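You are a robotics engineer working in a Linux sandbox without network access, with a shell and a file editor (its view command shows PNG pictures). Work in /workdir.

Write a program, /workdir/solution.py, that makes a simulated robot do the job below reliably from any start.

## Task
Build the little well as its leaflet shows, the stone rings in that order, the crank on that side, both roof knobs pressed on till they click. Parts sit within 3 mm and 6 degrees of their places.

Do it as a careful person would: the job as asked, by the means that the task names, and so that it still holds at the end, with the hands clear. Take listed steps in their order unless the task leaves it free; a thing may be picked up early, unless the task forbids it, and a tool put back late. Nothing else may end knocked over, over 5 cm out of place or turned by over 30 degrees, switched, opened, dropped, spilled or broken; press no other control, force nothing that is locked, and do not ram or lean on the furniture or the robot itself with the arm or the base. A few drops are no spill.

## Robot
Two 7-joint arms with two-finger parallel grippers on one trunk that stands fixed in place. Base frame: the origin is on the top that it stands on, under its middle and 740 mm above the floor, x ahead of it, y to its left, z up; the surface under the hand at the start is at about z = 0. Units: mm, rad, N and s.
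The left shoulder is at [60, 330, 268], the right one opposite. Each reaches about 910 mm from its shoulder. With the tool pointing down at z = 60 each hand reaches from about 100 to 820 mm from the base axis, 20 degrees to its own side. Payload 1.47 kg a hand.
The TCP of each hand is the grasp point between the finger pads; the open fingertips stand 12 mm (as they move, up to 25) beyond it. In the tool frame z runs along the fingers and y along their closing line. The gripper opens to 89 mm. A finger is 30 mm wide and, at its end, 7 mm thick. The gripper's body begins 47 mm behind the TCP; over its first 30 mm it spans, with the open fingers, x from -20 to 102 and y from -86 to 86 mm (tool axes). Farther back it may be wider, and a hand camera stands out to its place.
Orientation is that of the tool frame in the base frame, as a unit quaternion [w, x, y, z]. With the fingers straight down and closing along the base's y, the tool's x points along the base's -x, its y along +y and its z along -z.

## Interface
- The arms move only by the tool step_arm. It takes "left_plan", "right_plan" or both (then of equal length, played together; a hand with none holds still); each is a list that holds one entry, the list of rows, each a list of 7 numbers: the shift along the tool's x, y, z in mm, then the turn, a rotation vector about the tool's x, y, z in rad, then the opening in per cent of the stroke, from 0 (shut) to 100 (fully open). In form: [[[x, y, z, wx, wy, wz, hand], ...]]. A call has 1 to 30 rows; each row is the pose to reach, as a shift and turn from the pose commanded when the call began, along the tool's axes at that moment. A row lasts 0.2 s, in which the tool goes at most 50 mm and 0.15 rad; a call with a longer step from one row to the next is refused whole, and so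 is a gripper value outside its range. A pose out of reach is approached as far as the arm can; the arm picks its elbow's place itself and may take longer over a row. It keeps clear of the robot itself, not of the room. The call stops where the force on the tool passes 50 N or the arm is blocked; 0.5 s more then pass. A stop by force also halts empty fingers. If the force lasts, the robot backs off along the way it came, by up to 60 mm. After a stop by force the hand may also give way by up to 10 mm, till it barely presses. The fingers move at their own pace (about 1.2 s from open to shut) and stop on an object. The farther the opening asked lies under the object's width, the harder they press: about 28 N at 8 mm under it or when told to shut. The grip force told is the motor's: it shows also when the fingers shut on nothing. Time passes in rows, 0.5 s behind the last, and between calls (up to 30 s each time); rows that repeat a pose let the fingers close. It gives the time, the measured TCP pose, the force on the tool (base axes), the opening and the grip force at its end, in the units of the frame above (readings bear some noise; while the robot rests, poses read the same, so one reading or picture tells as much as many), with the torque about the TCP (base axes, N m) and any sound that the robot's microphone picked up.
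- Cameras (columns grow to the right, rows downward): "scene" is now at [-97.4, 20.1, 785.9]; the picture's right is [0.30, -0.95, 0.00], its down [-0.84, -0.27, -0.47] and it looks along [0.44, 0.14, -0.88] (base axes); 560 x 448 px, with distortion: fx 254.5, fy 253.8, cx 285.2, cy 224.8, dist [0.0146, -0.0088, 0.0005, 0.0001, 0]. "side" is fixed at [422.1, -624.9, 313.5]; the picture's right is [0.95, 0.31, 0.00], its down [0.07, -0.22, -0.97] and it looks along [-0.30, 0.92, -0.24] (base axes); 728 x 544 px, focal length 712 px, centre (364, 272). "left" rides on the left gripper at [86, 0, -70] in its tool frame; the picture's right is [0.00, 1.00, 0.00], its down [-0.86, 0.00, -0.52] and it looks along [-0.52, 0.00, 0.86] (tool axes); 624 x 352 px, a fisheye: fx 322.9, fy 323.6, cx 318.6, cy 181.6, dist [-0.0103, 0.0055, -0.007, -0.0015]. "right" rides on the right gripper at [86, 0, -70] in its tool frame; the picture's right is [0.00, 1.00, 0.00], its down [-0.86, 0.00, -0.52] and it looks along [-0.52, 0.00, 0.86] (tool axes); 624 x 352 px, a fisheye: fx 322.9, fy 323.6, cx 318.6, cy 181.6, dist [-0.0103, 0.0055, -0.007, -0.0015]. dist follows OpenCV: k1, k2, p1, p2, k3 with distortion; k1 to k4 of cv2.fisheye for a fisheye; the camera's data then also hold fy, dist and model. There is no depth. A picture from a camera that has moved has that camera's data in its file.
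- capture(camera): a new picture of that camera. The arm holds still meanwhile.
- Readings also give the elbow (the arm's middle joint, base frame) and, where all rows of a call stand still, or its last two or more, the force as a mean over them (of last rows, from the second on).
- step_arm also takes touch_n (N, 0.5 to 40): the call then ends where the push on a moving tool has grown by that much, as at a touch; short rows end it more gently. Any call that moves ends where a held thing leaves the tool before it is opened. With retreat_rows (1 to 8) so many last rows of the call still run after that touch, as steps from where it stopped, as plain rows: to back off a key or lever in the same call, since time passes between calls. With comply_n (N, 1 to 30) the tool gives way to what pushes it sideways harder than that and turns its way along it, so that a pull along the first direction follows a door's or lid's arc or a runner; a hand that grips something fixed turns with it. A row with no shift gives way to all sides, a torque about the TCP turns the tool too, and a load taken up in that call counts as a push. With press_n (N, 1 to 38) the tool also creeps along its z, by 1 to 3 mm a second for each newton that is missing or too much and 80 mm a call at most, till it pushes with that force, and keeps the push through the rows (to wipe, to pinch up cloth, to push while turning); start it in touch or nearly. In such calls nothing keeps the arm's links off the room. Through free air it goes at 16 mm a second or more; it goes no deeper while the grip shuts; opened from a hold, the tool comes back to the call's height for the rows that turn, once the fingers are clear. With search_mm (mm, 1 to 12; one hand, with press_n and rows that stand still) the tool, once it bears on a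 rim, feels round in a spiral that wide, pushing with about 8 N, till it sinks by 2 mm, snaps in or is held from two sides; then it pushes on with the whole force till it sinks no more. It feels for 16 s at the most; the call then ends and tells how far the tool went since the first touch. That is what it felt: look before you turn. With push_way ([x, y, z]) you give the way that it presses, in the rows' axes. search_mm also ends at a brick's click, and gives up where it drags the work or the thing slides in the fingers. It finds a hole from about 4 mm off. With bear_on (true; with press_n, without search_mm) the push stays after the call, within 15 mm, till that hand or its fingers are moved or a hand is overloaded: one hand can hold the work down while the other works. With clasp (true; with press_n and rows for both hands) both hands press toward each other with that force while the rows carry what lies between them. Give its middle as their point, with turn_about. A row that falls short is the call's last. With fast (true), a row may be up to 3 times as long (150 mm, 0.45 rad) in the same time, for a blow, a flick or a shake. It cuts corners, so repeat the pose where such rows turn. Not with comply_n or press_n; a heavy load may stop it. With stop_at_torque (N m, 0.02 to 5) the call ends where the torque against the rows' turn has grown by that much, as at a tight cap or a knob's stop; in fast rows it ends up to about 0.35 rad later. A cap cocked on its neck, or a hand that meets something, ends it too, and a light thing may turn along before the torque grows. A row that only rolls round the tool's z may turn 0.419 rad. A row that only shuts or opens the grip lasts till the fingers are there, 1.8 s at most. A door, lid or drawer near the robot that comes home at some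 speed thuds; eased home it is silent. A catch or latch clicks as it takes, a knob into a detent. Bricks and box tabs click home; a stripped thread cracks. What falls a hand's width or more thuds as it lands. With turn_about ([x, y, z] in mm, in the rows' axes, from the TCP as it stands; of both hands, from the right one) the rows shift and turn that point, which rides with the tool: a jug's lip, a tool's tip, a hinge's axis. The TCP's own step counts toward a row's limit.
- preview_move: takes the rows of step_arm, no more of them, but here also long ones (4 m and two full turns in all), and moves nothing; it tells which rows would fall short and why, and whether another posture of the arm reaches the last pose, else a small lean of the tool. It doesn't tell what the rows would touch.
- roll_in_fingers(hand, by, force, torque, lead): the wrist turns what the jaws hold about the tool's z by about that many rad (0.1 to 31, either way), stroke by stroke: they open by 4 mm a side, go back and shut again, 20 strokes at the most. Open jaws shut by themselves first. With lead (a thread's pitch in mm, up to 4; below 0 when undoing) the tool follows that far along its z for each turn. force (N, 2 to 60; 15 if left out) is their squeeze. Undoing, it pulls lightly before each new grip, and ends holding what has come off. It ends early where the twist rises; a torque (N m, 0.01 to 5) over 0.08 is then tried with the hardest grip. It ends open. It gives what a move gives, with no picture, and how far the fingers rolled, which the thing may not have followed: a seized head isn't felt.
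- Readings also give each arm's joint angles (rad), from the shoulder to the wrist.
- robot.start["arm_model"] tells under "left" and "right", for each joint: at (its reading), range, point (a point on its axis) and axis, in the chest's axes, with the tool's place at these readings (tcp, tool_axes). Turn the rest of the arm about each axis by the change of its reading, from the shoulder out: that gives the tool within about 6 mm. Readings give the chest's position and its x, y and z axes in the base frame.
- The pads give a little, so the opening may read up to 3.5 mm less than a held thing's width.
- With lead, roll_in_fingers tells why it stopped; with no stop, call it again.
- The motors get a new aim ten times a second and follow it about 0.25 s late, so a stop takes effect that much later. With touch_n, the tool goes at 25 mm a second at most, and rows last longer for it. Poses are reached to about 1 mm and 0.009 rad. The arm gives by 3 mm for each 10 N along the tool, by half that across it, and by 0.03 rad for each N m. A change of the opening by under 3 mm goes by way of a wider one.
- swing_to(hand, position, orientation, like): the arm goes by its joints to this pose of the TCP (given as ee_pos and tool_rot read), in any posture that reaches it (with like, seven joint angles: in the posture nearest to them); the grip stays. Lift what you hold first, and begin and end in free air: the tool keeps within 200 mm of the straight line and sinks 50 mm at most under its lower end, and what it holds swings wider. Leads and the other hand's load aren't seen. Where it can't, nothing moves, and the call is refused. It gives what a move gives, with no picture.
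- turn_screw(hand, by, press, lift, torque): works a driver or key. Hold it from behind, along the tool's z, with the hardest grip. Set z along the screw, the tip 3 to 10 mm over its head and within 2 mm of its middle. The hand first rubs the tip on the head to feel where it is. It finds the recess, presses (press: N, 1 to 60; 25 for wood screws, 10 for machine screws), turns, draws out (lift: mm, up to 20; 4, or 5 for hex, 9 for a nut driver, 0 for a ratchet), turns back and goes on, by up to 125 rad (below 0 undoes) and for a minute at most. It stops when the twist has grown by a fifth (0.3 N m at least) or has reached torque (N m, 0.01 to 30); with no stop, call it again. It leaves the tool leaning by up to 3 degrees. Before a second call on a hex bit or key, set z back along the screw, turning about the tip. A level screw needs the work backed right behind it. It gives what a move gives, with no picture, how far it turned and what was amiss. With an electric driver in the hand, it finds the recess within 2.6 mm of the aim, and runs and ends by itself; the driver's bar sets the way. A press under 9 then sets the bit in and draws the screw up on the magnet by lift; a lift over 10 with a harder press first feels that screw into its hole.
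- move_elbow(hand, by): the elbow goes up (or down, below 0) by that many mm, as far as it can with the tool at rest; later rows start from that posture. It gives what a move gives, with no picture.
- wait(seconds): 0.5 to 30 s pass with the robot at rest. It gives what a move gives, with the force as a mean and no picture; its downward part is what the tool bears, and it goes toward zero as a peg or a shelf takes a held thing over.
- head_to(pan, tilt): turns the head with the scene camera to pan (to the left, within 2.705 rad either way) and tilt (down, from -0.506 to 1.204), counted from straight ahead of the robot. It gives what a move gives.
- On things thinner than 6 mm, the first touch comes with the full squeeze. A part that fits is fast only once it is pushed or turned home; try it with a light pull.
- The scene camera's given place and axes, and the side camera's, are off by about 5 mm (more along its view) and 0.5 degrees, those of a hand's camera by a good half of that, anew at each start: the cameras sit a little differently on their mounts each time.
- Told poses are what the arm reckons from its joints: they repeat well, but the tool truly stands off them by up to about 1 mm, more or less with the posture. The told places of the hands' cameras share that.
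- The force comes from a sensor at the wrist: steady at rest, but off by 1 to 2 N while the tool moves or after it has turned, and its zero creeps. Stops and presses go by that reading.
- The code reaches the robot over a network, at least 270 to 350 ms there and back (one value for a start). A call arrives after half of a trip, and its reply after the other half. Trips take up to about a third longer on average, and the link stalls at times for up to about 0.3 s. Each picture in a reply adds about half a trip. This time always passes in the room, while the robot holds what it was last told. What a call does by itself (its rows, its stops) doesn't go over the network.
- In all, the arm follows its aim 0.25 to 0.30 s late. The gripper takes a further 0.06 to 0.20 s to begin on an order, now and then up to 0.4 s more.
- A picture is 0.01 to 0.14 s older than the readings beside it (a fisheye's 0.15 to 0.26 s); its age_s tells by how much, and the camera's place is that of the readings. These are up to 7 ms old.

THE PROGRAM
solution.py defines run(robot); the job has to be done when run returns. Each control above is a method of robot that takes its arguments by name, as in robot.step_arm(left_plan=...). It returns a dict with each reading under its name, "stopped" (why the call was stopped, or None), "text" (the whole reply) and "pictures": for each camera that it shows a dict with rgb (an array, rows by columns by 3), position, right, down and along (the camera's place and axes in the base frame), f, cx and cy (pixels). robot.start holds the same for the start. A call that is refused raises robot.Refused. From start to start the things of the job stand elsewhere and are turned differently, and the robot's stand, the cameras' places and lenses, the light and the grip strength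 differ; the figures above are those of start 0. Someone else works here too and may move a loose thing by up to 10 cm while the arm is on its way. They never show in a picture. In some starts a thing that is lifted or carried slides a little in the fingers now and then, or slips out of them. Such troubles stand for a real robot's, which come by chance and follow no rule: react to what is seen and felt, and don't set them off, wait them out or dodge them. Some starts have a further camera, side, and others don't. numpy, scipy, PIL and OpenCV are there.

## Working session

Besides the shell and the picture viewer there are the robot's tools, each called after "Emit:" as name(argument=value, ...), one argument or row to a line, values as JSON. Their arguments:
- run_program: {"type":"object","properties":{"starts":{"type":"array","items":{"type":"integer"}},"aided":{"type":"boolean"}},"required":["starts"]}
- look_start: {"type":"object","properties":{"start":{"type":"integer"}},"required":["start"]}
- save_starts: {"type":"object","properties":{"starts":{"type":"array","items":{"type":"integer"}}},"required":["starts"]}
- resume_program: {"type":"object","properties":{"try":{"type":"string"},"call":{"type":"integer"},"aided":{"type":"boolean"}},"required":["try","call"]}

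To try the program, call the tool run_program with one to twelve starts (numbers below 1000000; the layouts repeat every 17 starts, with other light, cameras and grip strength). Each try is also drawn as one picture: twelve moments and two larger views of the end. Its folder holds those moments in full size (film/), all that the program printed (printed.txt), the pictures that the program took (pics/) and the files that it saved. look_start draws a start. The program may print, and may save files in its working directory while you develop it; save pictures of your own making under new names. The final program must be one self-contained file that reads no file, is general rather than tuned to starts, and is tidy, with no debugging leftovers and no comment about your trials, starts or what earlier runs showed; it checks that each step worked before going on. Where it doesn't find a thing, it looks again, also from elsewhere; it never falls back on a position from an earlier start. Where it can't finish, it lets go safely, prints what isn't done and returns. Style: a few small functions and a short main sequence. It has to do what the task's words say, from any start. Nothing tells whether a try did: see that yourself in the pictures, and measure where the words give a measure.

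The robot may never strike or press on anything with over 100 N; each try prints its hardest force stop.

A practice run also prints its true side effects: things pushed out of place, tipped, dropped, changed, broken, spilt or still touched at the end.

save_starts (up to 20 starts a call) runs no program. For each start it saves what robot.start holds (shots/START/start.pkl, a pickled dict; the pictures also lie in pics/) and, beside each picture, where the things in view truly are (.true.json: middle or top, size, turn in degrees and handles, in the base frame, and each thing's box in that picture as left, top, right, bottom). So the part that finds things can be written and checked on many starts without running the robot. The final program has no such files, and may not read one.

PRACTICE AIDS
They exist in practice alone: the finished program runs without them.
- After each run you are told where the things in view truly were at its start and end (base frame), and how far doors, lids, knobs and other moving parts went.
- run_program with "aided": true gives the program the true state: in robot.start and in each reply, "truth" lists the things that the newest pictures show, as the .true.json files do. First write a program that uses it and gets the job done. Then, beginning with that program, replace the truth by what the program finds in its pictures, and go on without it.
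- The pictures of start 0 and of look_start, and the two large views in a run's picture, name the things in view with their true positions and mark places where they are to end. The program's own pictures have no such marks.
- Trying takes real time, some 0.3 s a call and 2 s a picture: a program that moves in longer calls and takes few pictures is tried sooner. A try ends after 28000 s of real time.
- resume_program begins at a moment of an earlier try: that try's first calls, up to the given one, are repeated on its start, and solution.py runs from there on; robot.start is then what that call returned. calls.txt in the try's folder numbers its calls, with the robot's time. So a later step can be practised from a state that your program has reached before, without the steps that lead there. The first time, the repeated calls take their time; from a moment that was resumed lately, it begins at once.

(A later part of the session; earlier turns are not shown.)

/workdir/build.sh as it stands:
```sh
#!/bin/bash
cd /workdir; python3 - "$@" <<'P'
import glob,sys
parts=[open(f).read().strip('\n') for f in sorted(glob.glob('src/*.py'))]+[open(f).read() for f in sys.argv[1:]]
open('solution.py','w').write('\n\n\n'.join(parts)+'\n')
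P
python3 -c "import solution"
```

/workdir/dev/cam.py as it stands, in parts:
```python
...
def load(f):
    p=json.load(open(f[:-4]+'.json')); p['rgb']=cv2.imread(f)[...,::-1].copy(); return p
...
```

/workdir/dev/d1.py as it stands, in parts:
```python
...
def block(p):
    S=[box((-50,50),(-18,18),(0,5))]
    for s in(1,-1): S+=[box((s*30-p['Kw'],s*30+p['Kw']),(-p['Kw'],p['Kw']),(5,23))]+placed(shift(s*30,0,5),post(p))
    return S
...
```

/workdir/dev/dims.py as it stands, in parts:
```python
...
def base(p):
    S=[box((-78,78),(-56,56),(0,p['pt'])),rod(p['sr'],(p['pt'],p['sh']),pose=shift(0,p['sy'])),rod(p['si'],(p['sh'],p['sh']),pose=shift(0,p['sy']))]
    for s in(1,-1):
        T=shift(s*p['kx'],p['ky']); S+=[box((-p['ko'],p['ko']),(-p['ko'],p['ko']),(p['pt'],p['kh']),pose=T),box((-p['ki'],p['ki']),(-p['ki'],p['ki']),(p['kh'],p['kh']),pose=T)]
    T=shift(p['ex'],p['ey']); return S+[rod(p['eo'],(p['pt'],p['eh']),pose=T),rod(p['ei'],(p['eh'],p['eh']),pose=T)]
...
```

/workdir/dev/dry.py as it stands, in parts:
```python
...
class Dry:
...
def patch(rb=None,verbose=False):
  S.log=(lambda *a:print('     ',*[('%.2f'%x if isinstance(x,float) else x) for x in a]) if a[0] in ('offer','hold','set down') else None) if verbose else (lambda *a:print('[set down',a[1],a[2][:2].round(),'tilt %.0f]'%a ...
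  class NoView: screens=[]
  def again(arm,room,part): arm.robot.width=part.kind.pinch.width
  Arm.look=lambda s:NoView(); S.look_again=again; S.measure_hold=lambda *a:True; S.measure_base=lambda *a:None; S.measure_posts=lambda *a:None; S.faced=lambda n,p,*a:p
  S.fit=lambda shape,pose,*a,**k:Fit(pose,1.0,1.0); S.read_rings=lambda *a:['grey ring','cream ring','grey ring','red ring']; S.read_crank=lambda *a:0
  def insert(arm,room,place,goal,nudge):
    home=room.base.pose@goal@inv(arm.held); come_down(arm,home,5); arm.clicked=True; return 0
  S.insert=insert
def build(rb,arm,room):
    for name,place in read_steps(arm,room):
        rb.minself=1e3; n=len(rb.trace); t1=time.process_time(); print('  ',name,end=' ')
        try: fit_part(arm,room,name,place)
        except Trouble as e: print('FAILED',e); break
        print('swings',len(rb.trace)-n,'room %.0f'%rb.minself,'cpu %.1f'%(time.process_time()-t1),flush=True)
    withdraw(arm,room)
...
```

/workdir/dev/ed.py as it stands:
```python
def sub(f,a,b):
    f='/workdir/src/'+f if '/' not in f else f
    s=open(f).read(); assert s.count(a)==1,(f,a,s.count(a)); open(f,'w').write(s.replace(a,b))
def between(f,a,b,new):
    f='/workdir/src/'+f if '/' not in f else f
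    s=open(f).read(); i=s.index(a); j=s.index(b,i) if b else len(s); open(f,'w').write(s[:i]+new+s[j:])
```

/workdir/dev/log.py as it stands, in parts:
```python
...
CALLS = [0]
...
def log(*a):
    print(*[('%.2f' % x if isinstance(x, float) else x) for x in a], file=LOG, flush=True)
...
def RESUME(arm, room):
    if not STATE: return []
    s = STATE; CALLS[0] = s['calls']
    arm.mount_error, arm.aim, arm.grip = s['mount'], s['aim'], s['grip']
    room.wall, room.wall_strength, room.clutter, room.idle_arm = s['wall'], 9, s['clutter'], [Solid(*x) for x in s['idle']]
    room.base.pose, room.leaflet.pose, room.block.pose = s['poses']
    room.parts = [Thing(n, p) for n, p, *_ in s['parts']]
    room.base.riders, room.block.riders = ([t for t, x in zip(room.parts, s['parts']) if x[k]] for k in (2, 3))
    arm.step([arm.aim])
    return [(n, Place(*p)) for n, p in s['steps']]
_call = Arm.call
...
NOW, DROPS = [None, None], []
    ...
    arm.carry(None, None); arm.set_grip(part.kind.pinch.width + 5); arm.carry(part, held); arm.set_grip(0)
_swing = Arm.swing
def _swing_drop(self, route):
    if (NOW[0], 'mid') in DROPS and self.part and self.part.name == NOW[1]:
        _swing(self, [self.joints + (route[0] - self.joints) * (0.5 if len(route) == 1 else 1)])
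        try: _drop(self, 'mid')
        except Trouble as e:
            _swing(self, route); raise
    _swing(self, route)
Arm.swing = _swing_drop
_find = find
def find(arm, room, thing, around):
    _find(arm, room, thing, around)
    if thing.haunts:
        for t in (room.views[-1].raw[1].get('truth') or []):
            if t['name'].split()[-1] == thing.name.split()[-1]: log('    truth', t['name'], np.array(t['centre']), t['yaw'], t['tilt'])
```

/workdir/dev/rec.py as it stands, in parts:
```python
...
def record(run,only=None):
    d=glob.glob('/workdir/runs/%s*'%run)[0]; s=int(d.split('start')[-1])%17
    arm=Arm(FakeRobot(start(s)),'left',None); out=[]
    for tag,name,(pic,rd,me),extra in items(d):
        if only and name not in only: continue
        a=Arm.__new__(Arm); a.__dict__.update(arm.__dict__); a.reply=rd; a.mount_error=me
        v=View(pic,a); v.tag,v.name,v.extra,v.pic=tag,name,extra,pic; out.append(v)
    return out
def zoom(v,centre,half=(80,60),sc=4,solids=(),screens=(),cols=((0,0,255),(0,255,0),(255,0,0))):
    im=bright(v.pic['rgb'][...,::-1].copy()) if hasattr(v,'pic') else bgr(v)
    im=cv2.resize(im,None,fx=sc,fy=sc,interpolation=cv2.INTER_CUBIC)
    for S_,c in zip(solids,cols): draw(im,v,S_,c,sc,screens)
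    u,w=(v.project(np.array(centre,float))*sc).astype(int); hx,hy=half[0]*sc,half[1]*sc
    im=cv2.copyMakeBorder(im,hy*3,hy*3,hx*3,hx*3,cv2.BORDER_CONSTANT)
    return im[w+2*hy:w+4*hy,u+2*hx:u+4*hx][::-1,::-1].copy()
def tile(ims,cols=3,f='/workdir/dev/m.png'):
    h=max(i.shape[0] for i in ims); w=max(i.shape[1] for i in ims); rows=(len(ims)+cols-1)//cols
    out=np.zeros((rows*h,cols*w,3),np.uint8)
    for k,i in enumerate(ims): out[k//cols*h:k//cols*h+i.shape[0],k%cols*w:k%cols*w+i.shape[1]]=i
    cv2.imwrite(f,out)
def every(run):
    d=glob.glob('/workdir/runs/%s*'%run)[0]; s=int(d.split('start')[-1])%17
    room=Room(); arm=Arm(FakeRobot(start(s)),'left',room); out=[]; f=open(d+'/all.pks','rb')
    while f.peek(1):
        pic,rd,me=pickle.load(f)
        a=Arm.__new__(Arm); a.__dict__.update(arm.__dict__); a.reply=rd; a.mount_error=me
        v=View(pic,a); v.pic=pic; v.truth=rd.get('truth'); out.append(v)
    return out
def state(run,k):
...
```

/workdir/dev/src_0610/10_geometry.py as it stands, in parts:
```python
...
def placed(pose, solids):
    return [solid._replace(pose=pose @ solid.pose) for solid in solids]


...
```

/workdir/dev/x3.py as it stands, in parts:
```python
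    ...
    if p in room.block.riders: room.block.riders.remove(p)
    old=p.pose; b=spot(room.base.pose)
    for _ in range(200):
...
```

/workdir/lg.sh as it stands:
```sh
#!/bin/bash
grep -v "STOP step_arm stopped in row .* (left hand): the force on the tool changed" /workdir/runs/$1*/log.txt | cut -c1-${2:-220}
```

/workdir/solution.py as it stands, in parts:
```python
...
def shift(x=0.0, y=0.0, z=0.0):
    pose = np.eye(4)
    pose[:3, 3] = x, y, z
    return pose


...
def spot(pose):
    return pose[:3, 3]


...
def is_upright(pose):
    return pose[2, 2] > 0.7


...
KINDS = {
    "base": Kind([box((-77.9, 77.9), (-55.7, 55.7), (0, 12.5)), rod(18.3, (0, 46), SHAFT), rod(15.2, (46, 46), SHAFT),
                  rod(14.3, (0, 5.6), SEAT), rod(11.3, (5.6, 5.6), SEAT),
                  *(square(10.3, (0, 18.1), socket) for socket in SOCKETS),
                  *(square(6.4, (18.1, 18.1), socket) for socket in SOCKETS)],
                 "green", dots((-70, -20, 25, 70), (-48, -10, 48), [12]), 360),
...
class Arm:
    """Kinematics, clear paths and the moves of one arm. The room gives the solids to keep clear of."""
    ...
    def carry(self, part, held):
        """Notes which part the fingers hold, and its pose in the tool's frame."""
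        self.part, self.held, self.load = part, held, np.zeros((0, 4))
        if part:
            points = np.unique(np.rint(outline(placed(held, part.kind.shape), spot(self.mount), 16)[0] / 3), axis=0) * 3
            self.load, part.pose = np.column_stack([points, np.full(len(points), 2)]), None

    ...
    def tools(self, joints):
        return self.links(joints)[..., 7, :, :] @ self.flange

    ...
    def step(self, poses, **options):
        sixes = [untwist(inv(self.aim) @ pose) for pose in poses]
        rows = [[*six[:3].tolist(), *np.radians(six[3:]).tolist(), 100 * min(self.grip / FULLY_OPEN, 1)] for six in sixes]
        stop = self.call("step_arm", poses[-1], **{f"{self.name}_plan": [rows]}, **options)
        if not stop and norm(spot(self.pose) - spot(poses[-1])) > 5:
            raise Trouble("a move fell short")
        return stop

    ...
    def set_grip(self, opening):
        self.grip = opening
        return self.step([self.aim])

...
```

View /workdir/dev/m.png

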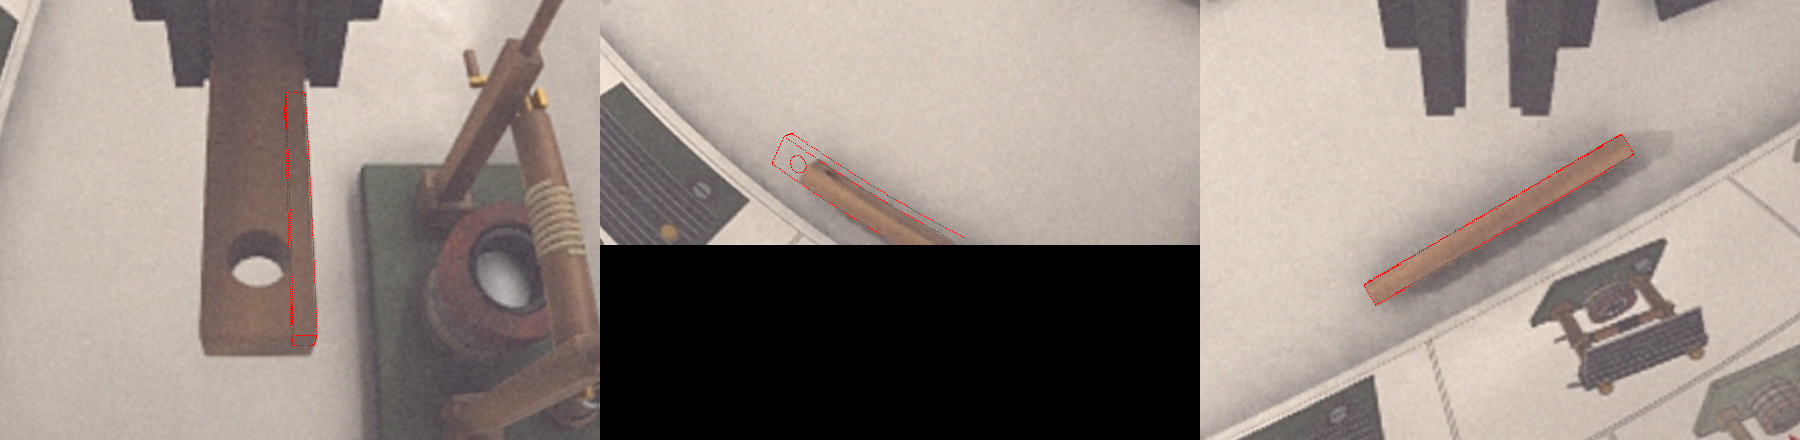

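```bash
cd /workdir; export OMP_NUM_THREADS=1 OPENBLAS_NUM_THREADS=1; grep -n -B3 -A3 " 495" runs/023_start57/calls.txt; cat > resume.sh <<'E'
#!/bin/bash
# ./resume.sh RUN STEP [CALL] : builds solution.py to go on from that step; prints the call number. With CALL: the step's part is lost at that call
cd /workdir; python3 - "$@" <<'P'
import glob,sys,base64,pickle
f=glob.glob('runs/%s*/state%s.pkl'%tuple(sys.argv[1:3]))[0]; s=pickle.load(open(f,'rb'))
if len(sys.argv)>3: s['calls']=int(sys.argv[3]); s['lost']=int(sys.argv[4]) if len(sys.argv)>4 else 0
open('dev/state.py','w').write('STATE = pickle.loads(base64.b64decode(%r))\n'%base64.b64encode(pickle.dumps(s)))
c=s['calls']; print(f,'call',c, [l for l in open(f.rsplit('/',1)[0]+'/calls.txt') if l.startswith('%d '%c)])
P
./build.sh dev/log.py dev/state.py
E
python3 - <<'P'
import sys; sys.path.insert(0,'/workdir/dev')
from ed import *
sub('dev/log.py',"    arm.step([arm.aim])\n","""    if 'lost' in s:
        part = [t for t in room.loose if t.name == s['steps'][0][0]][s['lost']]
        if part in room.block.riders: room.block.riders.remove(part)
        part.haunts, part.pose, arm.aim, arm.grip = [part.pose, room.base.pose @ s['steps'][0][1][0]], None, arm.pose, 0
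    arm.step([arm.aim])
""")
between('dev/log.py','_swing = Arm.swing','_find = find','''_swing = Arm.swing
def _swing_drop(self, start, goal):
    if (NOW[0], 'mid') in DROPS and self.part and self.part.name == NOW[1]:
        DROPS.remove((NOW[0], 'mid')); u = np.random.default_rng(NOW[0] + CALLS[0]).uniform(0.1, 0.7)
        mid = start + (goal - start) * u
        _swing(self, start, mid); log('INDUCED DROP', self.part.name, 'mid', spot(self.pose))
        far = norm(spot(self.tools(goal)) - spot(self.tools(mid))); n = int(max(far / 30, np.abs(goal - mid).max() / 0.06)) + 2
        poses = self.tools(np.linspace(mid, goal, n + 1)[1:6]); part, held = self.part, self.held
        self.carry(None, None); self.grip = part.kind.pinch.width + 5
        try: self.step(poses)
        except Trouble as e: log('drop?', e)
        _swing(self, self.joints, goal); self.carry(part, held); self.set_grip(0)
    _swing(self, start, goal)
Arm.swing = _swing_drop
''')
P
cd dev; sed -i 's/^    old=p.pose; b=spot(room.base.pose)/    old=p.pose; b=spot(room.base.pose)\n    if name in TUMBLED: p.kind=TUMBLED[name]/' x3.py
python3 - <<'P'
import sys; sys.path.insert(0,'/workdir/dev')
from ed import *
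sub('/workdir/dev/dry.py','  S.insert=insert\n','''  S.insert=insert
  def find(arm,room,thing,around): thing.kind=KINDS[thing.name]; thing.pose=thing.haunts[0] if is_upright(thing.haunts[0]) else shift(*spot(thing.haunts[0])[:2])
  S.find=find
''')
P
cd ..; ./build.sh dev/log.py; cd dev; (python3 x3.py $(seq 0 2 40) > /tmp/a.txt 2>&1 &) ; python3 x3.py $(seq 1 2 41) > /tmp/b.txt 2>&1; sleep 20; cat /tmp/a.txt /tmp/b.txt | grep -v "Trying anew" | cut -c1-260
```

```text
254-254 491.4 s swing_to
255-255 493.1 s step_arm
256-256 493.4 s capture
257:257 495.3 s step_arm
258-258 496.8 s step_arm
259-259 499.2 s swing_to
260-260 499.5 s capture
0 layout 14 windlass at [177.  20.   8.] axis [0. 0. 1.] [windlass lean 0 c 2] ok 2
2 layout 14 pail at [36. 79. 22.] axis [ 0.8  0.6 -0.2] [roof lean 0 c 53] [set down roof [386.  30.] tilt 0] [pail lean 40 c 103] [set down pail [374. 451.] tilt 22] [pail lean 16 c 15] ok 8
FAILED gave up on the knob
6 layout 7 post at [ 18. 117.  29.] axis [ 0.4 -0.9 -0.2] [post lean 40 c 96] [set down post [256. -90.] tilt 0] [post lean 0 c 4] ok 6
8 layout 12 pail at [  26. -357.   10.] axis [-0.9  0.4  0. ] [pail lean 32 c 84] [set down pail [366. -32.] tilt 22] [pail lean 8 c 9] ok 6
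FAILED gave up on the knob
12 layout 10 pail at [110. -64.  10.] axis [-1.  -0.3  0. ] [pail lean 40 c 90] [set down pail [346. -32.] tilt 22] [pail lean 8 c 10] ok 6
14 layout 2 knob at [  94. -238.    7.] axis [ 0.1 -1.   0. ] [knob lean 32 c 83] [set down knob [348. -43.] tilt 22] [knob lean 8 c 4] ok 10
16 layout 9 post at [33. 67. 33.] axis [ 0.7 -0.7  0. ] [post lean 32 c 52] ok 2
FAILED gave up on the post
20 layout 15 pail at [-40. -77.  23.] axis [-0.1  1.   0. ] [pail lean 66 c 177] [set down pail [247. -51.] tilt 90] [pail lean 32 c 77] [set down pail [339. -36.] tilt 22] [pail lean 8 c 9] ok 8
[set down post [386. -20.] tilt 0] [post lean 0 c 3] ok 10
24 layout 6 pail at [ -89. -199.   10.] axis [-0.8  0.5  0. ] [pail lean 90 c 134] [set down pail [ 307. -109.] tilt 90] [pail lean 32 c 77] [set down pail [300. -97.] tilt 22] [pail lean 16 c 12] ok 9
FAILED gave up on the post
28 layout 11 knob at [ -39. -131.    7.] axis [-1.  -0.1  0. ] [knob lean 56 c 118] [set down knob [270. -48.] tilt 90] [knob lean 32 c 78] [set down knob [268. -43.] tilt 22] [knob lean 8 c 4] ok 18
30 layout 1 pail at [  43. -159.   10.] axis [-0.5  0.9  0. ] [pail lean 40 c 92] [set down pail [ 70. 607.] tilt 22] [pail lean 0 c 2] ok 7
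32 layout 14 red ring at [  5. -90.  29.] axis [0. 0. 1.] [red ring lean 0 c 52] [set down red ring [224.  60.] tilt 25] [red ring lean 0 c 3] ok 8
34 layout 1 grey ring at [  -0. -249.   27.] axis [0. 0. 1.] [grey ring lean 16 c 60] [set down grey ring [286. 398.] tilt 25] [grey ring lean 0 c 6] ok 7
36 layout 6 pail at [ -42. -121.   10.] axis [-1.  -0.2  0. ] [pail lean 66 c 123] [set down pail [ 307. -109.] tilt 90] [pail lean 32 c 77] [set down pail [304. -90.] tilt 22] [pail lean 16 c 14] ok 8
38 layout 4 post at [-56. -12.  19.] axis [ 0.4 -0.9  0. ] [post lean 40 c 139] [set down post [286. -40.] tilt 0] [post lean 0 c 3] ok 5
40 layout 9 roof at [ 88. 176.  18.] axis [0.5 0.3 0.8] [roof lean 18 c 74] [set down roof [ 277. -101.] tilt 73] [roof lean 0 c 3] ok 5
1 layout 8 post at [ 56. 173.  29.] axis [ 0.5 -0.9  0. ] [post lean 40 c 80] [set down post [246. -40.] tilt 0] [post lean 0 c 3] ok 6
FAILED gave up on the grey ring
FAILED gave up on the knob
FAILED gave up on the windlass
9 layout 7 knob at [126. -82.   7.] axis [ 0.6 -0.8  0. ] [knob lean 32 c 85] [set down knob [259. -92.] tilt 22] [knob lean 8 c 5] ok 11
11 layout 2 red ring at [ -71. -155.   29.] axis [0. 0. 1.] [red ring lean 0 c 53] [set down red ring [356. -58.] tilt 25] [red ring lean 0 c 2] ok 8
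FAILED gave up on the knob
15 layout 15 beam at [172.  19.   8.] axis [0. 0. 1.] [beam lean 0 c 53] [set down beam [261. -43.] tilt 42] [beam lean 0 c 3] ok 5
17 layout 12 knob at [-101. -189.    7.] axis [-0.8 -0.6  0. ] [knob lean 66 c 122] [set down knob [370. -32.] tilt 90] [knob lean 32 c 76] [set down knob [369. -42.] tilt 22] [knob lean 8 c 4] ok 14
19 layout 10 post at [-66.  14.  19.] axis [-1.  -0.3 -0.2] [post lean 40 c 120] [set down post [346. -40.] tilt 0] [post lean 0 c 3] ok 6
FAILED gave up on the knob
23 layout 0 beam at [116.  17.   8.] axis [0. 0. 1.] [beam lean 0 c 53] [set down beam [279. -95.] tilt 42] [beam lean 0 c 2] ok 5
FAILED gave up on the red ring
27 layout 0 beam at [182. -43.   8.] axis [0. 0. 1.] [beam lean 0 c 55] [set down beam [271. -93.] tilt 42] [beam lean 0 c 3] ok 6
29 layout 15 grey ring at [ -22. -210.   27.] axis [0. 0. 1.] [grey ring lean 0 c 52] [set down grey ring [230. -49.] tilt 25] [grey ring lean 0 c 3] ok 8
31 layout 9 knob at [-107. -244.    7.] axis [0.9 0.3 0. ] [knob lean 32 c 78] [set down knob [293. -88.] tilt 22] [knob lean 8 c 5] ok 12
33 layout 14 post at [-28.  19.  27.] axis [0.7 0.7 0.2] [post lean 56 c 169] [set down post [386.  30.] tilt 0] [post lean 0 c 3] ok 5
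35 layout 1 pail at [  65. -145.   10.] axis [-0.8  0.5  0. ] [pail lean 40 c 85] [set down pail [ 73. 604.] tilt 22] [pail lean 0 c 2] ok 6
37 layout 2 beam at [ 78. 100.  15.] axis [0.1 0.1 1. ] [beam lean 0 c 58] [set down beam [261. -43.] tilt 42] [beam lean 0 c 3] ok 6
39 layout 16 post at [ 38. 208.  18.] axis [ 0.3 -0.9  0.2] [post lean 40 c 77] [set down post [236. -90.] tilt 0] [post lean 0 c 3] ok 6
41 layout 11 knob at [  70. -231.    7.] axis [ 0.6 -0.8  0. ] [knob lean 40 c 89] [set down knob [368. -44.] tilt 28] [knob lean 8 c 5] ok 10
```

```bash
cd /workdir; ./resume.sh 023_start57 8 257
```

```text
runs/023_start57/state8.pkl call 257 ['257 495.3 s step_arm\n']
```

Emit:
resume_program(
  try="023_start57",
  call=257,
  aided=true,
)

```text
start 57: the program ran to its end; ended at 908 s after 214 calls; force stops 0; side effects: none; picture: runs/024_start57/film.png
truly, at the start (base frame, mm): grey stone ring middle [194.0, -45.0, 6.0], turned 20.0 degrees; cream stone ring middle [122.0, 42.0, 6.0], turned 27.0 degrees; grey stone ring middle [310.0, -25.0, 6.0], turned 81.0 degrees; red stone ring middle [328.0, -111.0, 6.0], turned -36.0 degrees; well post middle [202.0, 336.0, 84.0], turned -174.0 degrees; well post middle [262.0, 342.0, 84.0], turned -174.0 degrees; windlass middle [435.0, 150.0, 6.0], turned -80.0 degrees; tie beam middle [363.0, 171.0, 5.0], turned -73.0 degrees; well roof middle [381.0, 331.0, 18.0], turned -96.0 degrees; toy pail middle [198.0, -112.0, 17.0], turned 94.0 degrees; roof knob middle [66.0, -102.0, 9.0], turned 84.0 degrees; roof knob middle [452.0, -90.0, 9.0], turned 109.0 degrees; well leaflet middle [581.0, 141.0, 133.0], turned -92.0 degrees; burner cap middle [406.0, -235.0, 7.0], turned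 90.0 degrees; burner crown middle [406.0, -325.0, 11.0], turned -20.0 degrees; well base middle [236.0, 150.0, 30.0], turned -90.0 degrees
truly, at the end (base frame, mm): grey stone ring middle [245.0, 150.0, 44.0], turned 65.0 degrees; cream stone ring middle [245.0, 151.0, 32.0], turned 88.0 degrees; grey stone ring middle [245.0, 150.0, 20.0], turned 112.0 degrees; red stone ring middle [244.0, 150.0, 56.0], turned 18.0 degrees; well post middle [250.0, 202.0, 92.0], turned -90.0 degrees; well post middle [250.0, 98.0, 92.0], turned -90.0 degrees; windlass middle [249.0, 141.0, 91.0], turned -90.0 degrees; tie beam middle [257.0, 152.0, 131.0], turned -90.0 degrees; well roof middle [256.0, 150.0, 146.0], turned -90.0 degrees; toy pail middle [203.0, 194.0, 31.0], turned 89.0 degrees; roof knob middle [256.0, 98.0, 173.0], turned 145.0 degrees; roof knob middle [256.0, 203.0, 173.0], turned -130.0 degrees; gas ring middle [296.0, -490.0, 42.0], turned -90.0 degrees; burner crown middle [406.0, -325.0, 11.0], turned -20.0 degrees; pan support middle [251.0, -275.0, 25.0], turned 92.0 degrees; post block middle [233.0, 333.0, 12.0], turned 96.0 degrees
Trying anew: the beam doesn't sit right
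Trying anew: the roof slipped out of the fingers
```

```bash
cd /workdir; ./lg.sh 024_start57 170
```

```text
  STOP step_arm stopped in row 1 (left hand): the held thing left the tool; the commanded pose is now the measured one opening 0.00
== STEP 8 beam clock 496.30 cpu 0.51 call 258
find beam  0 0.00 None
hunch beam 1 0.20 [456.29 113.56   0.     0.     0.    91.85]
find beam TUMBLED 1 0.63 [455.73 147.08   0.     0.     0.    90.7 ]
    truth tie beam [456. 146.   8.] -89.00 90
offer beam 53.91 beam 0.02
hold beam cost 53.88 ready False lean 0.00 [-0.    0.   34.86]
look beam 0.61 [ 0.4  -0.09 -0.02] other 0.61 [455.82 147.49   0.     0.     0.    90.68]
between 0.70 1.00 [ 0.1   0.13 -0.06] hold [  0.    -0.   -90.68]
shut 9.90 spin 0.00
    truth-mine in tool [ 1.32  1.08 -3.06] yaw -179.89 tilt 90
hold firm 0.69 [-0.13  1.84  0.37] slid 0.60 [-0.28  0.64  0.15] 
set down beam [290.42 -91.1    3.35] tilt 42.00 15.32
find beam  0 0.00 None
hunch beam 1 0.58 [301.53 -82.79   0.     0.     0.   119.86]
find beam  1 0.52 [301.73 -83.4    0.     0.     0.   119.88]
    truth tie beam [301. -85.   5.] -60.00 0
offer beam 4.33 beam 0.02
hold beam cost 4.30 ready True lean 0.00 [-0.    0.   26.99]
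look beam 0.54 [ 0.08  0.85 -0.13] other 0.54 [300.95 -83.75   0.     0.     0.   119.75]
between 0.27 1.00 [-1.68  0.67  1.7 ] hold [  -0.     -0.   -119.75]
shut 16.10 spin 0.00
hold firm 0.29 [ 0.43  1.52 -0.71] slid 0.30 [ 4.16  0.84 -0.2 ] 
hold firm 0.33 [ 1.93  0.45 -0.25] slid 0.38 [4.6  1.97 1.82] 
base 0.55 0.74 [0.41 0.17 0.06 0.08]
  post 0.52 0.89 [-53.27  16.65]
  post 0.59 1.51 [51.83 13.89]
insert [0. 0.] short -2.81 of 45 foot [ 0.46 -0.67]
base 0.57 0.78 [ 0.12 -0.26 -0.09  0.14]
  post 0.57 0.46 [-52.98  17.15]
  post 0.61 1.07 [56.07 13.58]
check 0.22 1.38 [ 2.09  2.27 -3.57 -0.9  -0.4  -1.74]
TROUBLE the beam doesn't sit right 612.80 [256.5 153.3 172.3]
offer beam 2.22 beam 0.01
hold beam cost 2.20 ready True lean 0.00 [ 0.   -0.   26.99]
look beam 0.23 [1.93 3.11 1.  ] other 0.34 [342.14  52.96   0.     0.     0.    55.3 ]
offer beam 2.73 beam 0.01
hold beam cost 2.70 ready True lean 0.00 [ 0.   -0.   26.99]
look beam 0.33 [ 0.04 -0.26 -0.84] other 0.62 [333.29  40.3    0.     0.     0.    54.42]
offer beam 1.95 beam 0.01
hold beam cost 1.92 ready True lean 0.00 [ 0.   -0.   26.99]
look beam 0.59 [ 0.18  0.14 -0.04] other 0.59 [333.28  40.53   0.     0.     0.    54.39]
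between 0.64 0.94 [-0.01  0.    0.05] hold [  0.     0.   125.62]
shut 16.10 spin 0.00
    truth-mine in tool [-0.36 -0.3   1.21] yaw -180.40 tilt 180
    truth-mine in tool [ 0.24 -0.1  -0.29] yaw -180.32 tilt 180
hold firm 0.62 [ 0.89 -1.3   0.4 ] slid 0.60 [ 0.77 -3.41 -4.75] 
hold firm 0.56 [-0.06 -0.02 -0.53] slid 0.58 [ 0.19 -0.72 -0.18] 
base 0.56 0.95 [-0.75  0.2   0.09 -0.21]
  post 0.51 1.60 [-52.09  16.92]
  post 0.65 0.91 [58.34 13.14]
insert [0. 0.] short 44.59 of 45 foot [-4.93 -4.28]
    truth-mine in tool [-0.21  1.06  0.52] yaw -179.96 tilt 179
    truth-mine in tool [-1.    1.33  0.31] yaw -179.96 tilt 179
hold firm 0.58 [0.09 0.34 1.19] slid 0.60 [-0.1   0.5   1.09] 
insert [0. 0.] short 44.73 of 45 foot [-4.57 -4.06]
    truth-mine in tool [-0.42  0.74 -0.34] yaw -180.00 tilt 179
    truth-mine in tool [-0.71  0.68  0.37] yaw -180.00 tilt 179
hold firm 0.58 [-0.04 -0.    0.43] slid 0.59 [-0.16  0.23  0.34] 
insert [0.9 0. ] short 0.07 of 45 foot [ 0.32 -0.13]
base 0.51 0.87 [ 0.15  0.16  0.07 -0.07]
  post 0.53 1.14 [-52.08  20.18]
  post 0.73 0.45 [52.1 20.2]
check 0.48 1.41 [ 0.07  0.95 -2.88 -0.3   1.84  1.64]
== STEP 9 roof clock 697.70 cpu 46.77 call 366
offer roof 2.07 roof 0.00
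hold roof cost 2.07 ready True lean 0.00 [ 0.   -0.   53.47]
look roof 0.50 [-1.   -0.01 -0.11] other 0.51 [380.48 332.31   0.     0.     0.    84.19]
between 0.55 0.80 [-0.45 -0.03  0.03] hold [ 0.   0.  95.8]
shut 14.10 spin -0.00
TROUBLE the roof slipped out of the fingers 715.00 [380.6 332.3 126.2]
find roof  0 0.00 None
hunch roof 1 0.60 [376.86 332.99   0.     0.     0.    82.24]
find roof  1 0.62 [376.6  333.5    0.     0.     0.    82.26]
    truth well roof [377. 332.  18.] -98.00 0
offer roof 1.23 roof 0.00
hold roof cost 1.23 ready True lean 0.00 [-0.    0.   53.47]
look roof 0.59 [-0.39 -0.07 -0.07] other 0.59 [376.62 333.11   0.     0.     0.    82.19]
between 0.58 0.80 [-0.14 -0.01 -0.02] hold [ -0.   -0.  -82.2]
shut 14.10 spin 0.00
    truth-mine in tool [ 1.05 -0.15  0.33] yaw -179.84 tilt 0
    truth-mine in tool [1.3  0.7  0.63] yaw -179.84 tilt 0
hold firm 0.62 [-0.25  1.03 -0.06] slid 0.61 [-0.27  0.23 -0.06] 
hold firm 0.58 [-0.11  0.28 -0.18] slid 0.58 [-0.12  0.08 -0.19] 
base 0.59 0.33 [0.47 0.28 0.02 0.19]
  post 0.53 0.50 [-52.74  20.22]
  post 0.63 0.71 [51.18 20.22]
insert [0. 0.] short 0.52 of 35 foot [ 0.62 -0.52]
base 0.58 0.63 [ 0.2  -0.51 -0.03  0.09]
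  post 0.45 0.07 [-50.81  21.42]
  post 0.53 0.12 [51.44 20.05]
check 0.54 1.66 [ 0.02 -0.64  0.53  0.2  -0.11 -0.3 ]
== STEP 10 knob clock 795.40 cpu 82.90 call 411
offer knob 8.57 knob 0.00
offer knob 8.21 knob 0.00
hold knob cost 8.21 ready True lean 8.00 [-0.57 -0.99 29.83]
look knob 0.56 [ 0.09 -2.38  0.  ] other 0.56 [451.59 -88.75   0.     0.     0.     0.  ]
between 0.54 1.00 [ 0.12  0.63 -0.01] hold [  4.19   7.25 -59.9 ]
shut 14.30 spin -0.00
    truth-mine in tool [-0.88  0.19 -0.26] yaw  tilt 2
    truth-mine in tool [-1.07  0.66 -0.39] yaw  tilt 2
hold firm 0.41 [-2.05 -0.63 -0.08] slid 0.41 [-1.49 -0.7  -1.05] 
hold firm 0.48 [-0.4   0.08  0.05] slid 0.49 [-0.43 -0.02  0.56] 
base 0.47 0.54 [0.1  1.89 0.1  0.27]
  roof 0.51 1.71 [  0.2   18.76 127.44  -0.     0.12 179.44]
  TEXT heard: snap
insert [0. 0.] short -0.28 of 7 foot [ 0.32 -0.08]
base 0.45 0.56 [-2.48  0.43  0.16 -0.31]
  roof 0.48 1.67 [  2.41  18.62 126.98  -0.     0.12 179.57]
check 0.50 1.46 [-0.77  2.12 -0.11 -0.16  0.36 -0.  ]
== STEP 11 knob clock 851.90 cpu 93.36 call 440
offer knob 8.74 knob 0.00
hold knob cost 8.78 ready True lean 8.00 [-0.81  0.81 29.83]
look knob 0.46 [-0.96 -2.17  0.  ] other 0.45 [  65.34 -101.64    0.      0.      0.      0.  ]
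between 0.53 1.00 [-0.33  0.08 -0.02] hold [  -9.42   -3.9  -134.73]
shut 14.30 spin -0.00
    truth-mine in tool [ 0.36 -0.41 -0.07] yaw  tilt 1
    truth-mine in tool [0.86 0.7  0.46] yaw  tilt 1
hold firm 0.54 [ 0.23 -1.33 -0.03] slid 0.56 [-0.78  1.16  0.78] 
hold firm 0.54 [ 0.46  0.68 -0.09] slid 0.56 [-0.52  1.18  0.15] 
base 0.47 0.49 [ 2.23 -2.48 -0.09  0.13]
  roof 0.53 1.77 [  0.21  21.29 127.19  -0.     0.22 179.54]
  TEXT heard: snap
insert [0. 0.] short 0.44 of 7 foot [ 0.94 -0.76]
base 0.45 0.48 [ 0.27 -0.02 -0.19  0.13]
  roof 0.53 1.70 [  0.08  21.25 127.29  -0.     0.27 179.46]
check 0.54 1.50 [ 1.13 -0.64  0.51 -0.89  0.66 -0.  ]
END 907.70 100.50
```

```bash
cd /workdir/dev; export OMP_NUM_THREADS=1 OPENBLAS_NUM_THREADS=1; cat > y2.py <<'P'
from rec import *
R=record('024_start57',['beam']); ims=[]
for v in R[4:13]:
    P=v.extra[-1] if v.tag in('hover','between','gripped','check') else v.tool@v.extra[0]
    im=zoom(v,spot(P),(150,100),2,[placed(P,KINDS['beam'].shape)]); cv2.putText(im,v.tag,(5,20),0,0.7,(0,255,255),2); ims.append(im)
tile(ims)
for v in every('024_start57')[:20]:
    print(spot(v.tool),[(t['centre'],t['yaw'],t['tilt']) for t in v.truth or [] if t['name'] in('tie beam','windlass')])
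P
python3 y2.py
```

```text
[274.6 132.5 206.8] [([247.0, 139.0, 94.0], -91.0, 76), ([456.0, 146.0, 8.0], -89.0, 90)]
[423.8 133.8 185.2] [([247.0, 139.0, 94.0], -91.0, 76), ([456.0, 146.0, 8.0], -89.0, 90)]
[456.4 146.9  94.9] [([247.0, 139.0, 94.0], -91.0, 76), ([456.0, 146.0, 8.0], -89.0, 90)]
[455.6 147.3  34.8] [([247.0, 139.0, 94.0], -91.0, 76), ([456.0, 146.0, 8.0], -89.0, 90)]
[455.6 147.3  34.9] [([247.0, 139.0, 94.0], -91.0, 76), ([455.0, 146.0, 8.0], -89.0, 90)]
[456.1 147.3 106.8] [([247.0, 139.0, 94.0], -91.0, 76), ([455.0, 146.0, 80.0], -89.0, 90)]
[368.6 -68.6 164.9] [([247.0, 139.0, 94.0], -91.0, 76), ([301.0, -85.0, 5.0], -60.0, 0)]
[ 335.4 -102.3  135. ] [([247.0, 139.0, 94.0], -91.0, 76), ([301.0, -85.0, 5.0], -60.0, 0)]
[301.7 -83.8  92.6] [([247.0, 139.0, 94.0], -91.0, 76), ([301.0, -85.0, 5.0], -60.0, 0)]
[301.1 -83.2  27.4] [([247.0, 139.0, 94.0], -91.0, 76), ([336.0, -143.0, 5.0], -59.0, 0)]
[301.5 -86.1  27.3] [([247.0, 139.0, 94.0], -91.0, 76), ([334.0, -144.0, 5.0], -60.0, 0)]
[215.  151.  213.1] [([247.0, 139.0, 94.0], -91.0, 76), ([214.0, 84.0, 190.0], -90.0, 0)]
[345.1 151.3 213.1] [([247.0, 139.0, 94.0], -91.0, 76), ([344.0, 84.0, 190.0], -90.0, 0)]
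[217.2 153.2 173. ] [([247.0, 140.0, 92.0], -91.0, 47), ([334.0, 40.0, 5.0], -126.0, 180)]
[347.1 154.  173.7] [([247.0, 140.0, 92.0], -91.0, 47), ([334.0, 40.0, 5.0], -126.0, 180)]
[252.5 152.8 173.2] [([247.0, 140.0, 92.0], -91.0, 47), ([334.0, 40.0, 5.0], -126.0, 180)]
[342.6  52.8  93.6] [([247.0, 140.0, 92.0], -91.0, 47), ([334.0, 40.0, 5.0], -126.0, 180)]
[333.   40.4  93.3] [([247.0, 140.0, 92.0], -91.0, 47), ([334.0, 40.0, 5.0], -126.0, 180)]
[333.3  39.8  27.7] [([247.0, 140.0, 92.0], -91.0, 47), ([334.0, 40.0, 5.0], -126.0, 180)]
[333.3  40.   27.7] [([247.0, 140.0, 92.0], -91.0, 47), ([333.0, 40.0, 5.0], -126.0, 180)]
```

View /workdir/dev/m.png

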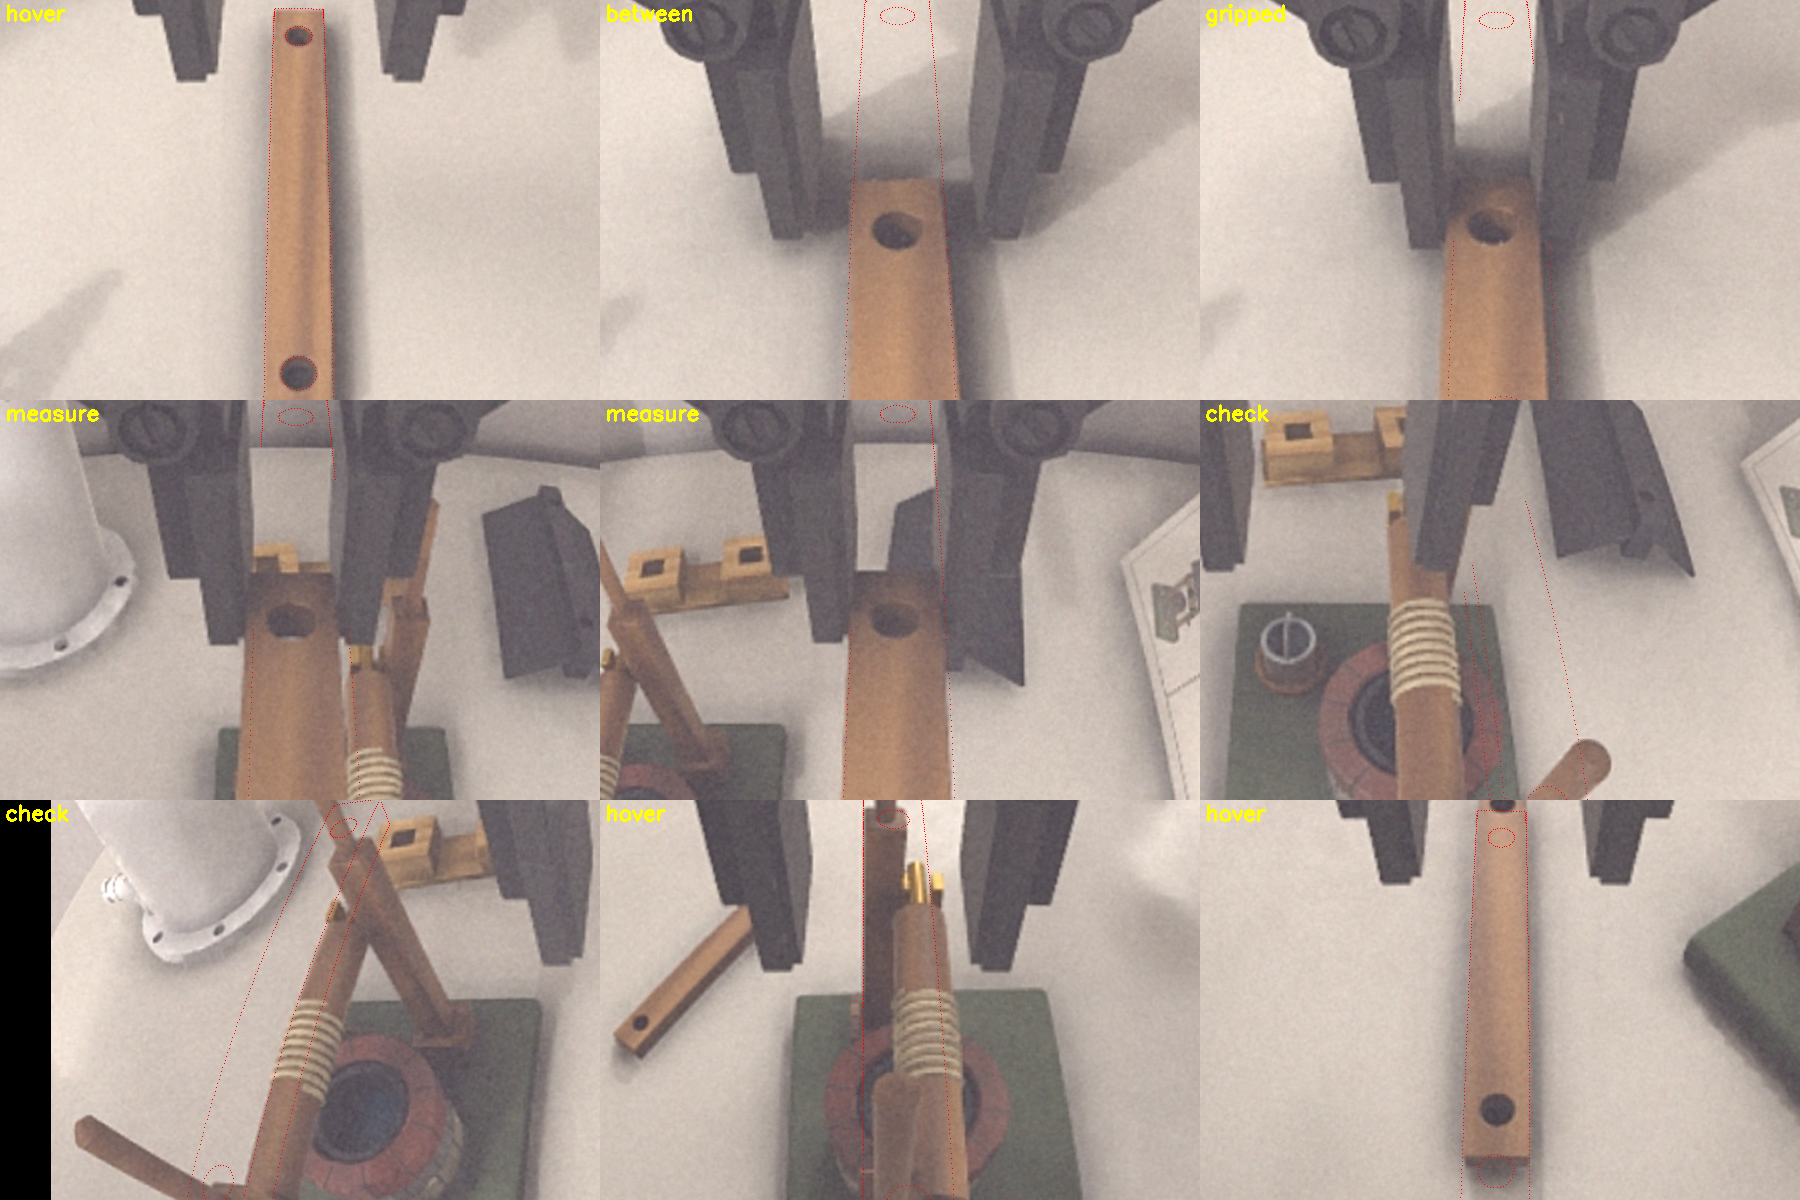

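```bash
cd /workdir/dev; export OMP_NUM_THREADS=1 OPENBLAS_NUM_THREADS=1; cat > y3.py <<'P'
import glob,re,collections,numpy as np
D=collections.defaultdict(list)
for f in sorted(glob.glob('/workdir/runs/02[34]*/log.txt')):
    name=None
    for l in open(f):
        m=re.match(r'hold (\w+(?: ring)?) cost',l)
        if m: name=m[1]
        for tag,pat in (('find',r'find (\w+(?: ring)?) +\d+ ([\d.]+)'),):
            m=re.match(pat,l)
            if m and float(m[2])>0.24: D[tag,m[1]].append(float(m[2]))
        for tag,pat in (('look',r'look [a-z ]+ ([\d.]+)'),('between',r'between ([\d.]+)'),('hold',r'hold firm ([\d.]+)'),('check',r'check ([\d.]+)')):
            m=re.match(pat,l)
            if m: D[tag,name].append(float(m[1]))
for k in sorted(D): v=np.sort(D[k]); print(k,len(v),'low',v[:7],'median %.2f'%np.median(v))
P
python3 y3.py
```

```text
('between', 'beam') 17 low [0.26 0.27 0.27 0.31 0.38 0.5  0.61] median 0.64
('between', 'cream ring') 12 low [0.42 0.42 0.42 0.45 0.47 0.48 0.48] median 0.48
('between', 'grey ring') 23 low [0.11 0.38 0.42 0.43 0.44 0.45 0.45] median 0.48
('between', 'knob') 19 low [0.35 0.39 0.43 0.44 0.45 0.46 0.46] median 0.51
('between', 'pail') 12 low [0.4  0.41 0.42 0.47 0.49 0.51 0.51] median 0.51
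('between', 'post') 25 low [0.43 0.43 0.43 0.45 0.47 0.5  0.5 ] median 0.58
('between', 'red ring') 12 low [0.45 0.46 0.46 0.47 0.48 0.49 0.49] median 0.49
('between', 'roof') 12 low [0.46 0.48 0.48 0.51 0.53 0.54 0.55] median 0.55
('between', 'windlass') 10 low [0.38 0.43 0.44 0.44 0.48 0.48 0.49] median 0.48
('check', 'beam') 11 low [0.22 0.48 0.52 0.55 0.58 0.61 0.62] median 0.61
('check', 'cream ring') 11 low [0.44 0.57 0.57 0.57 0.6  0.61 0.62] median 0.61
('check', 'grey ring') 22 low [0.35 0.46 0.47 0.49 0.5  0.51 0.52] median 0.56
('check', 'knob') 19 low [0.43 0.43 0.44 0.45 0.45 0.48 0.5 ] median 0.54
('check', 'pail') 11 low [0.37 0.43 0.44 0.47 0.48 0.48 0.48] median 0.48
('check', 'post') 21 low [0.38 0.41 0.41 0.43 0.43 0.45 0.45] median 0.47
('check', 'red ring') 10 low [0.43 0.5  0.52 0.54 0.56 0.57 0.58] median 0.56
('check', 'roof') 10 low [0.4  0.43 0.5  0.5  0.5  0.53 0.53] median 0.52
('check', 'windlass') 10 low [0.49 0.51 0.51 0.52 0.54 0.55 0.58] median 0.55
('find', 'beam') 14 low [0.27 0.39 0.47 0.5  0.52 0.53 0.55] median 0.55
('find', 'block') 12 low [0.25 0.26 0.28 0.29 0.29 0.3  0.3 ] median 0.30
('find', 'cream ring') 13 low [0.36 0.44 0.46 0.46 0.49 0.51 0.52] median 0.52
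('find', 'grey ring') 24 low [0.38 0.44 0.45 0.45 0.51 0.51 0.52] median 0.56
('find', 'knob') 24 low [0.37 0.37 0.41 0.47 0.47 0.47 0.48] median 0.52
('find', 'pail') 12 low [0.27 0.27 0.28 0.28 0.29 0.3  0.31] median 0.30
('find', 'red ring') 14 low [0.34 0.41 0.45 0.5  0.51 0.52 0.53] median 0.54
('find', 'roof') 14 low [0.34 0.42 0.46 0.48 0.49 0.49 0.5 ] median 0.51
('find', 'windlass') 12 low [0.32 0.33 0.34 0.37 0.38 0.39 0.4 ] median 0.40
('hold', 'beam') 25 low [0.29 0.33 0.54 0.56 0.56 0.58 0.58] median 0.62
('hold', 'cream ring') 12 low [0.26 0.37 0.45 0.45 0.45 0.46 0.48] median 0.47
('hold', 'grey ring') 23 low [0.4  0.44 0.45 0.45 0.46 0.47 0.47] median 0.50
('hold', 'knob') 38 low [0.37 0.39 0.4  0.41 0.43 0.45 0.45] median 0.53
('hold', 'pail') 15 low [0.29 0.39 0.4  0.42 0.43 0.44 0.44] median 0.48
('hold', 'post') 48 low [0.35 0.38 0.39 0.4  0.4  0.4  0.41] median 0.56
('hold', 'red ring') 10 low [0.18 0.42 0.43 0.43 0.45 0.46 0.54] median 0.46
('hold', 'roof') 20 low [0.49 0.49 0.53 0.54 0.55 0.57 0.57] median 0.58
('hold', 'windlass') 20 low [0.43 0.48 0.5  0.5  0.51 0.51 0.52] median 0.53
('look', 'beam') 25 low [0.23 0.26 0.26 0.29 0.29 0.31 0.31] median 0.54
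('look', 'cream ring') 12 low [0.42 0.44 0.45 0.47 0.48 0.49 0.5 ] median 0.49
('look', 'grey ring') 24 low [0.04 0.35 0.42 0.45 0.47 0.49 0.49] median 0.51
('look', 'knob') 19 low [0.33 0.44 0.44 0.45 0.45 0.46 0.46] median 0.48
('look', 'pail') 17 low [0.3  0.31 0.32 0.32 0.32 0.33 0.34] median 0.35
('look', 'post') 26 low [0.28 0.31 0.36 0.38 0.38 0.39 0.4 ] median 0.46
('look', 'red ring') 12 low [0.33 0.35 0.45 0.46 0.47 0.48 0.5 ] median 0.49
('look', 'roof') 12 low [0.32 0.34 0.41 0.45 0.47 0.48 0.48] median 0.48
('look', 'windlass') 10 low [0.38 0.41 0.42 0.43 0.44 0.44 0.44] median 0.44
```

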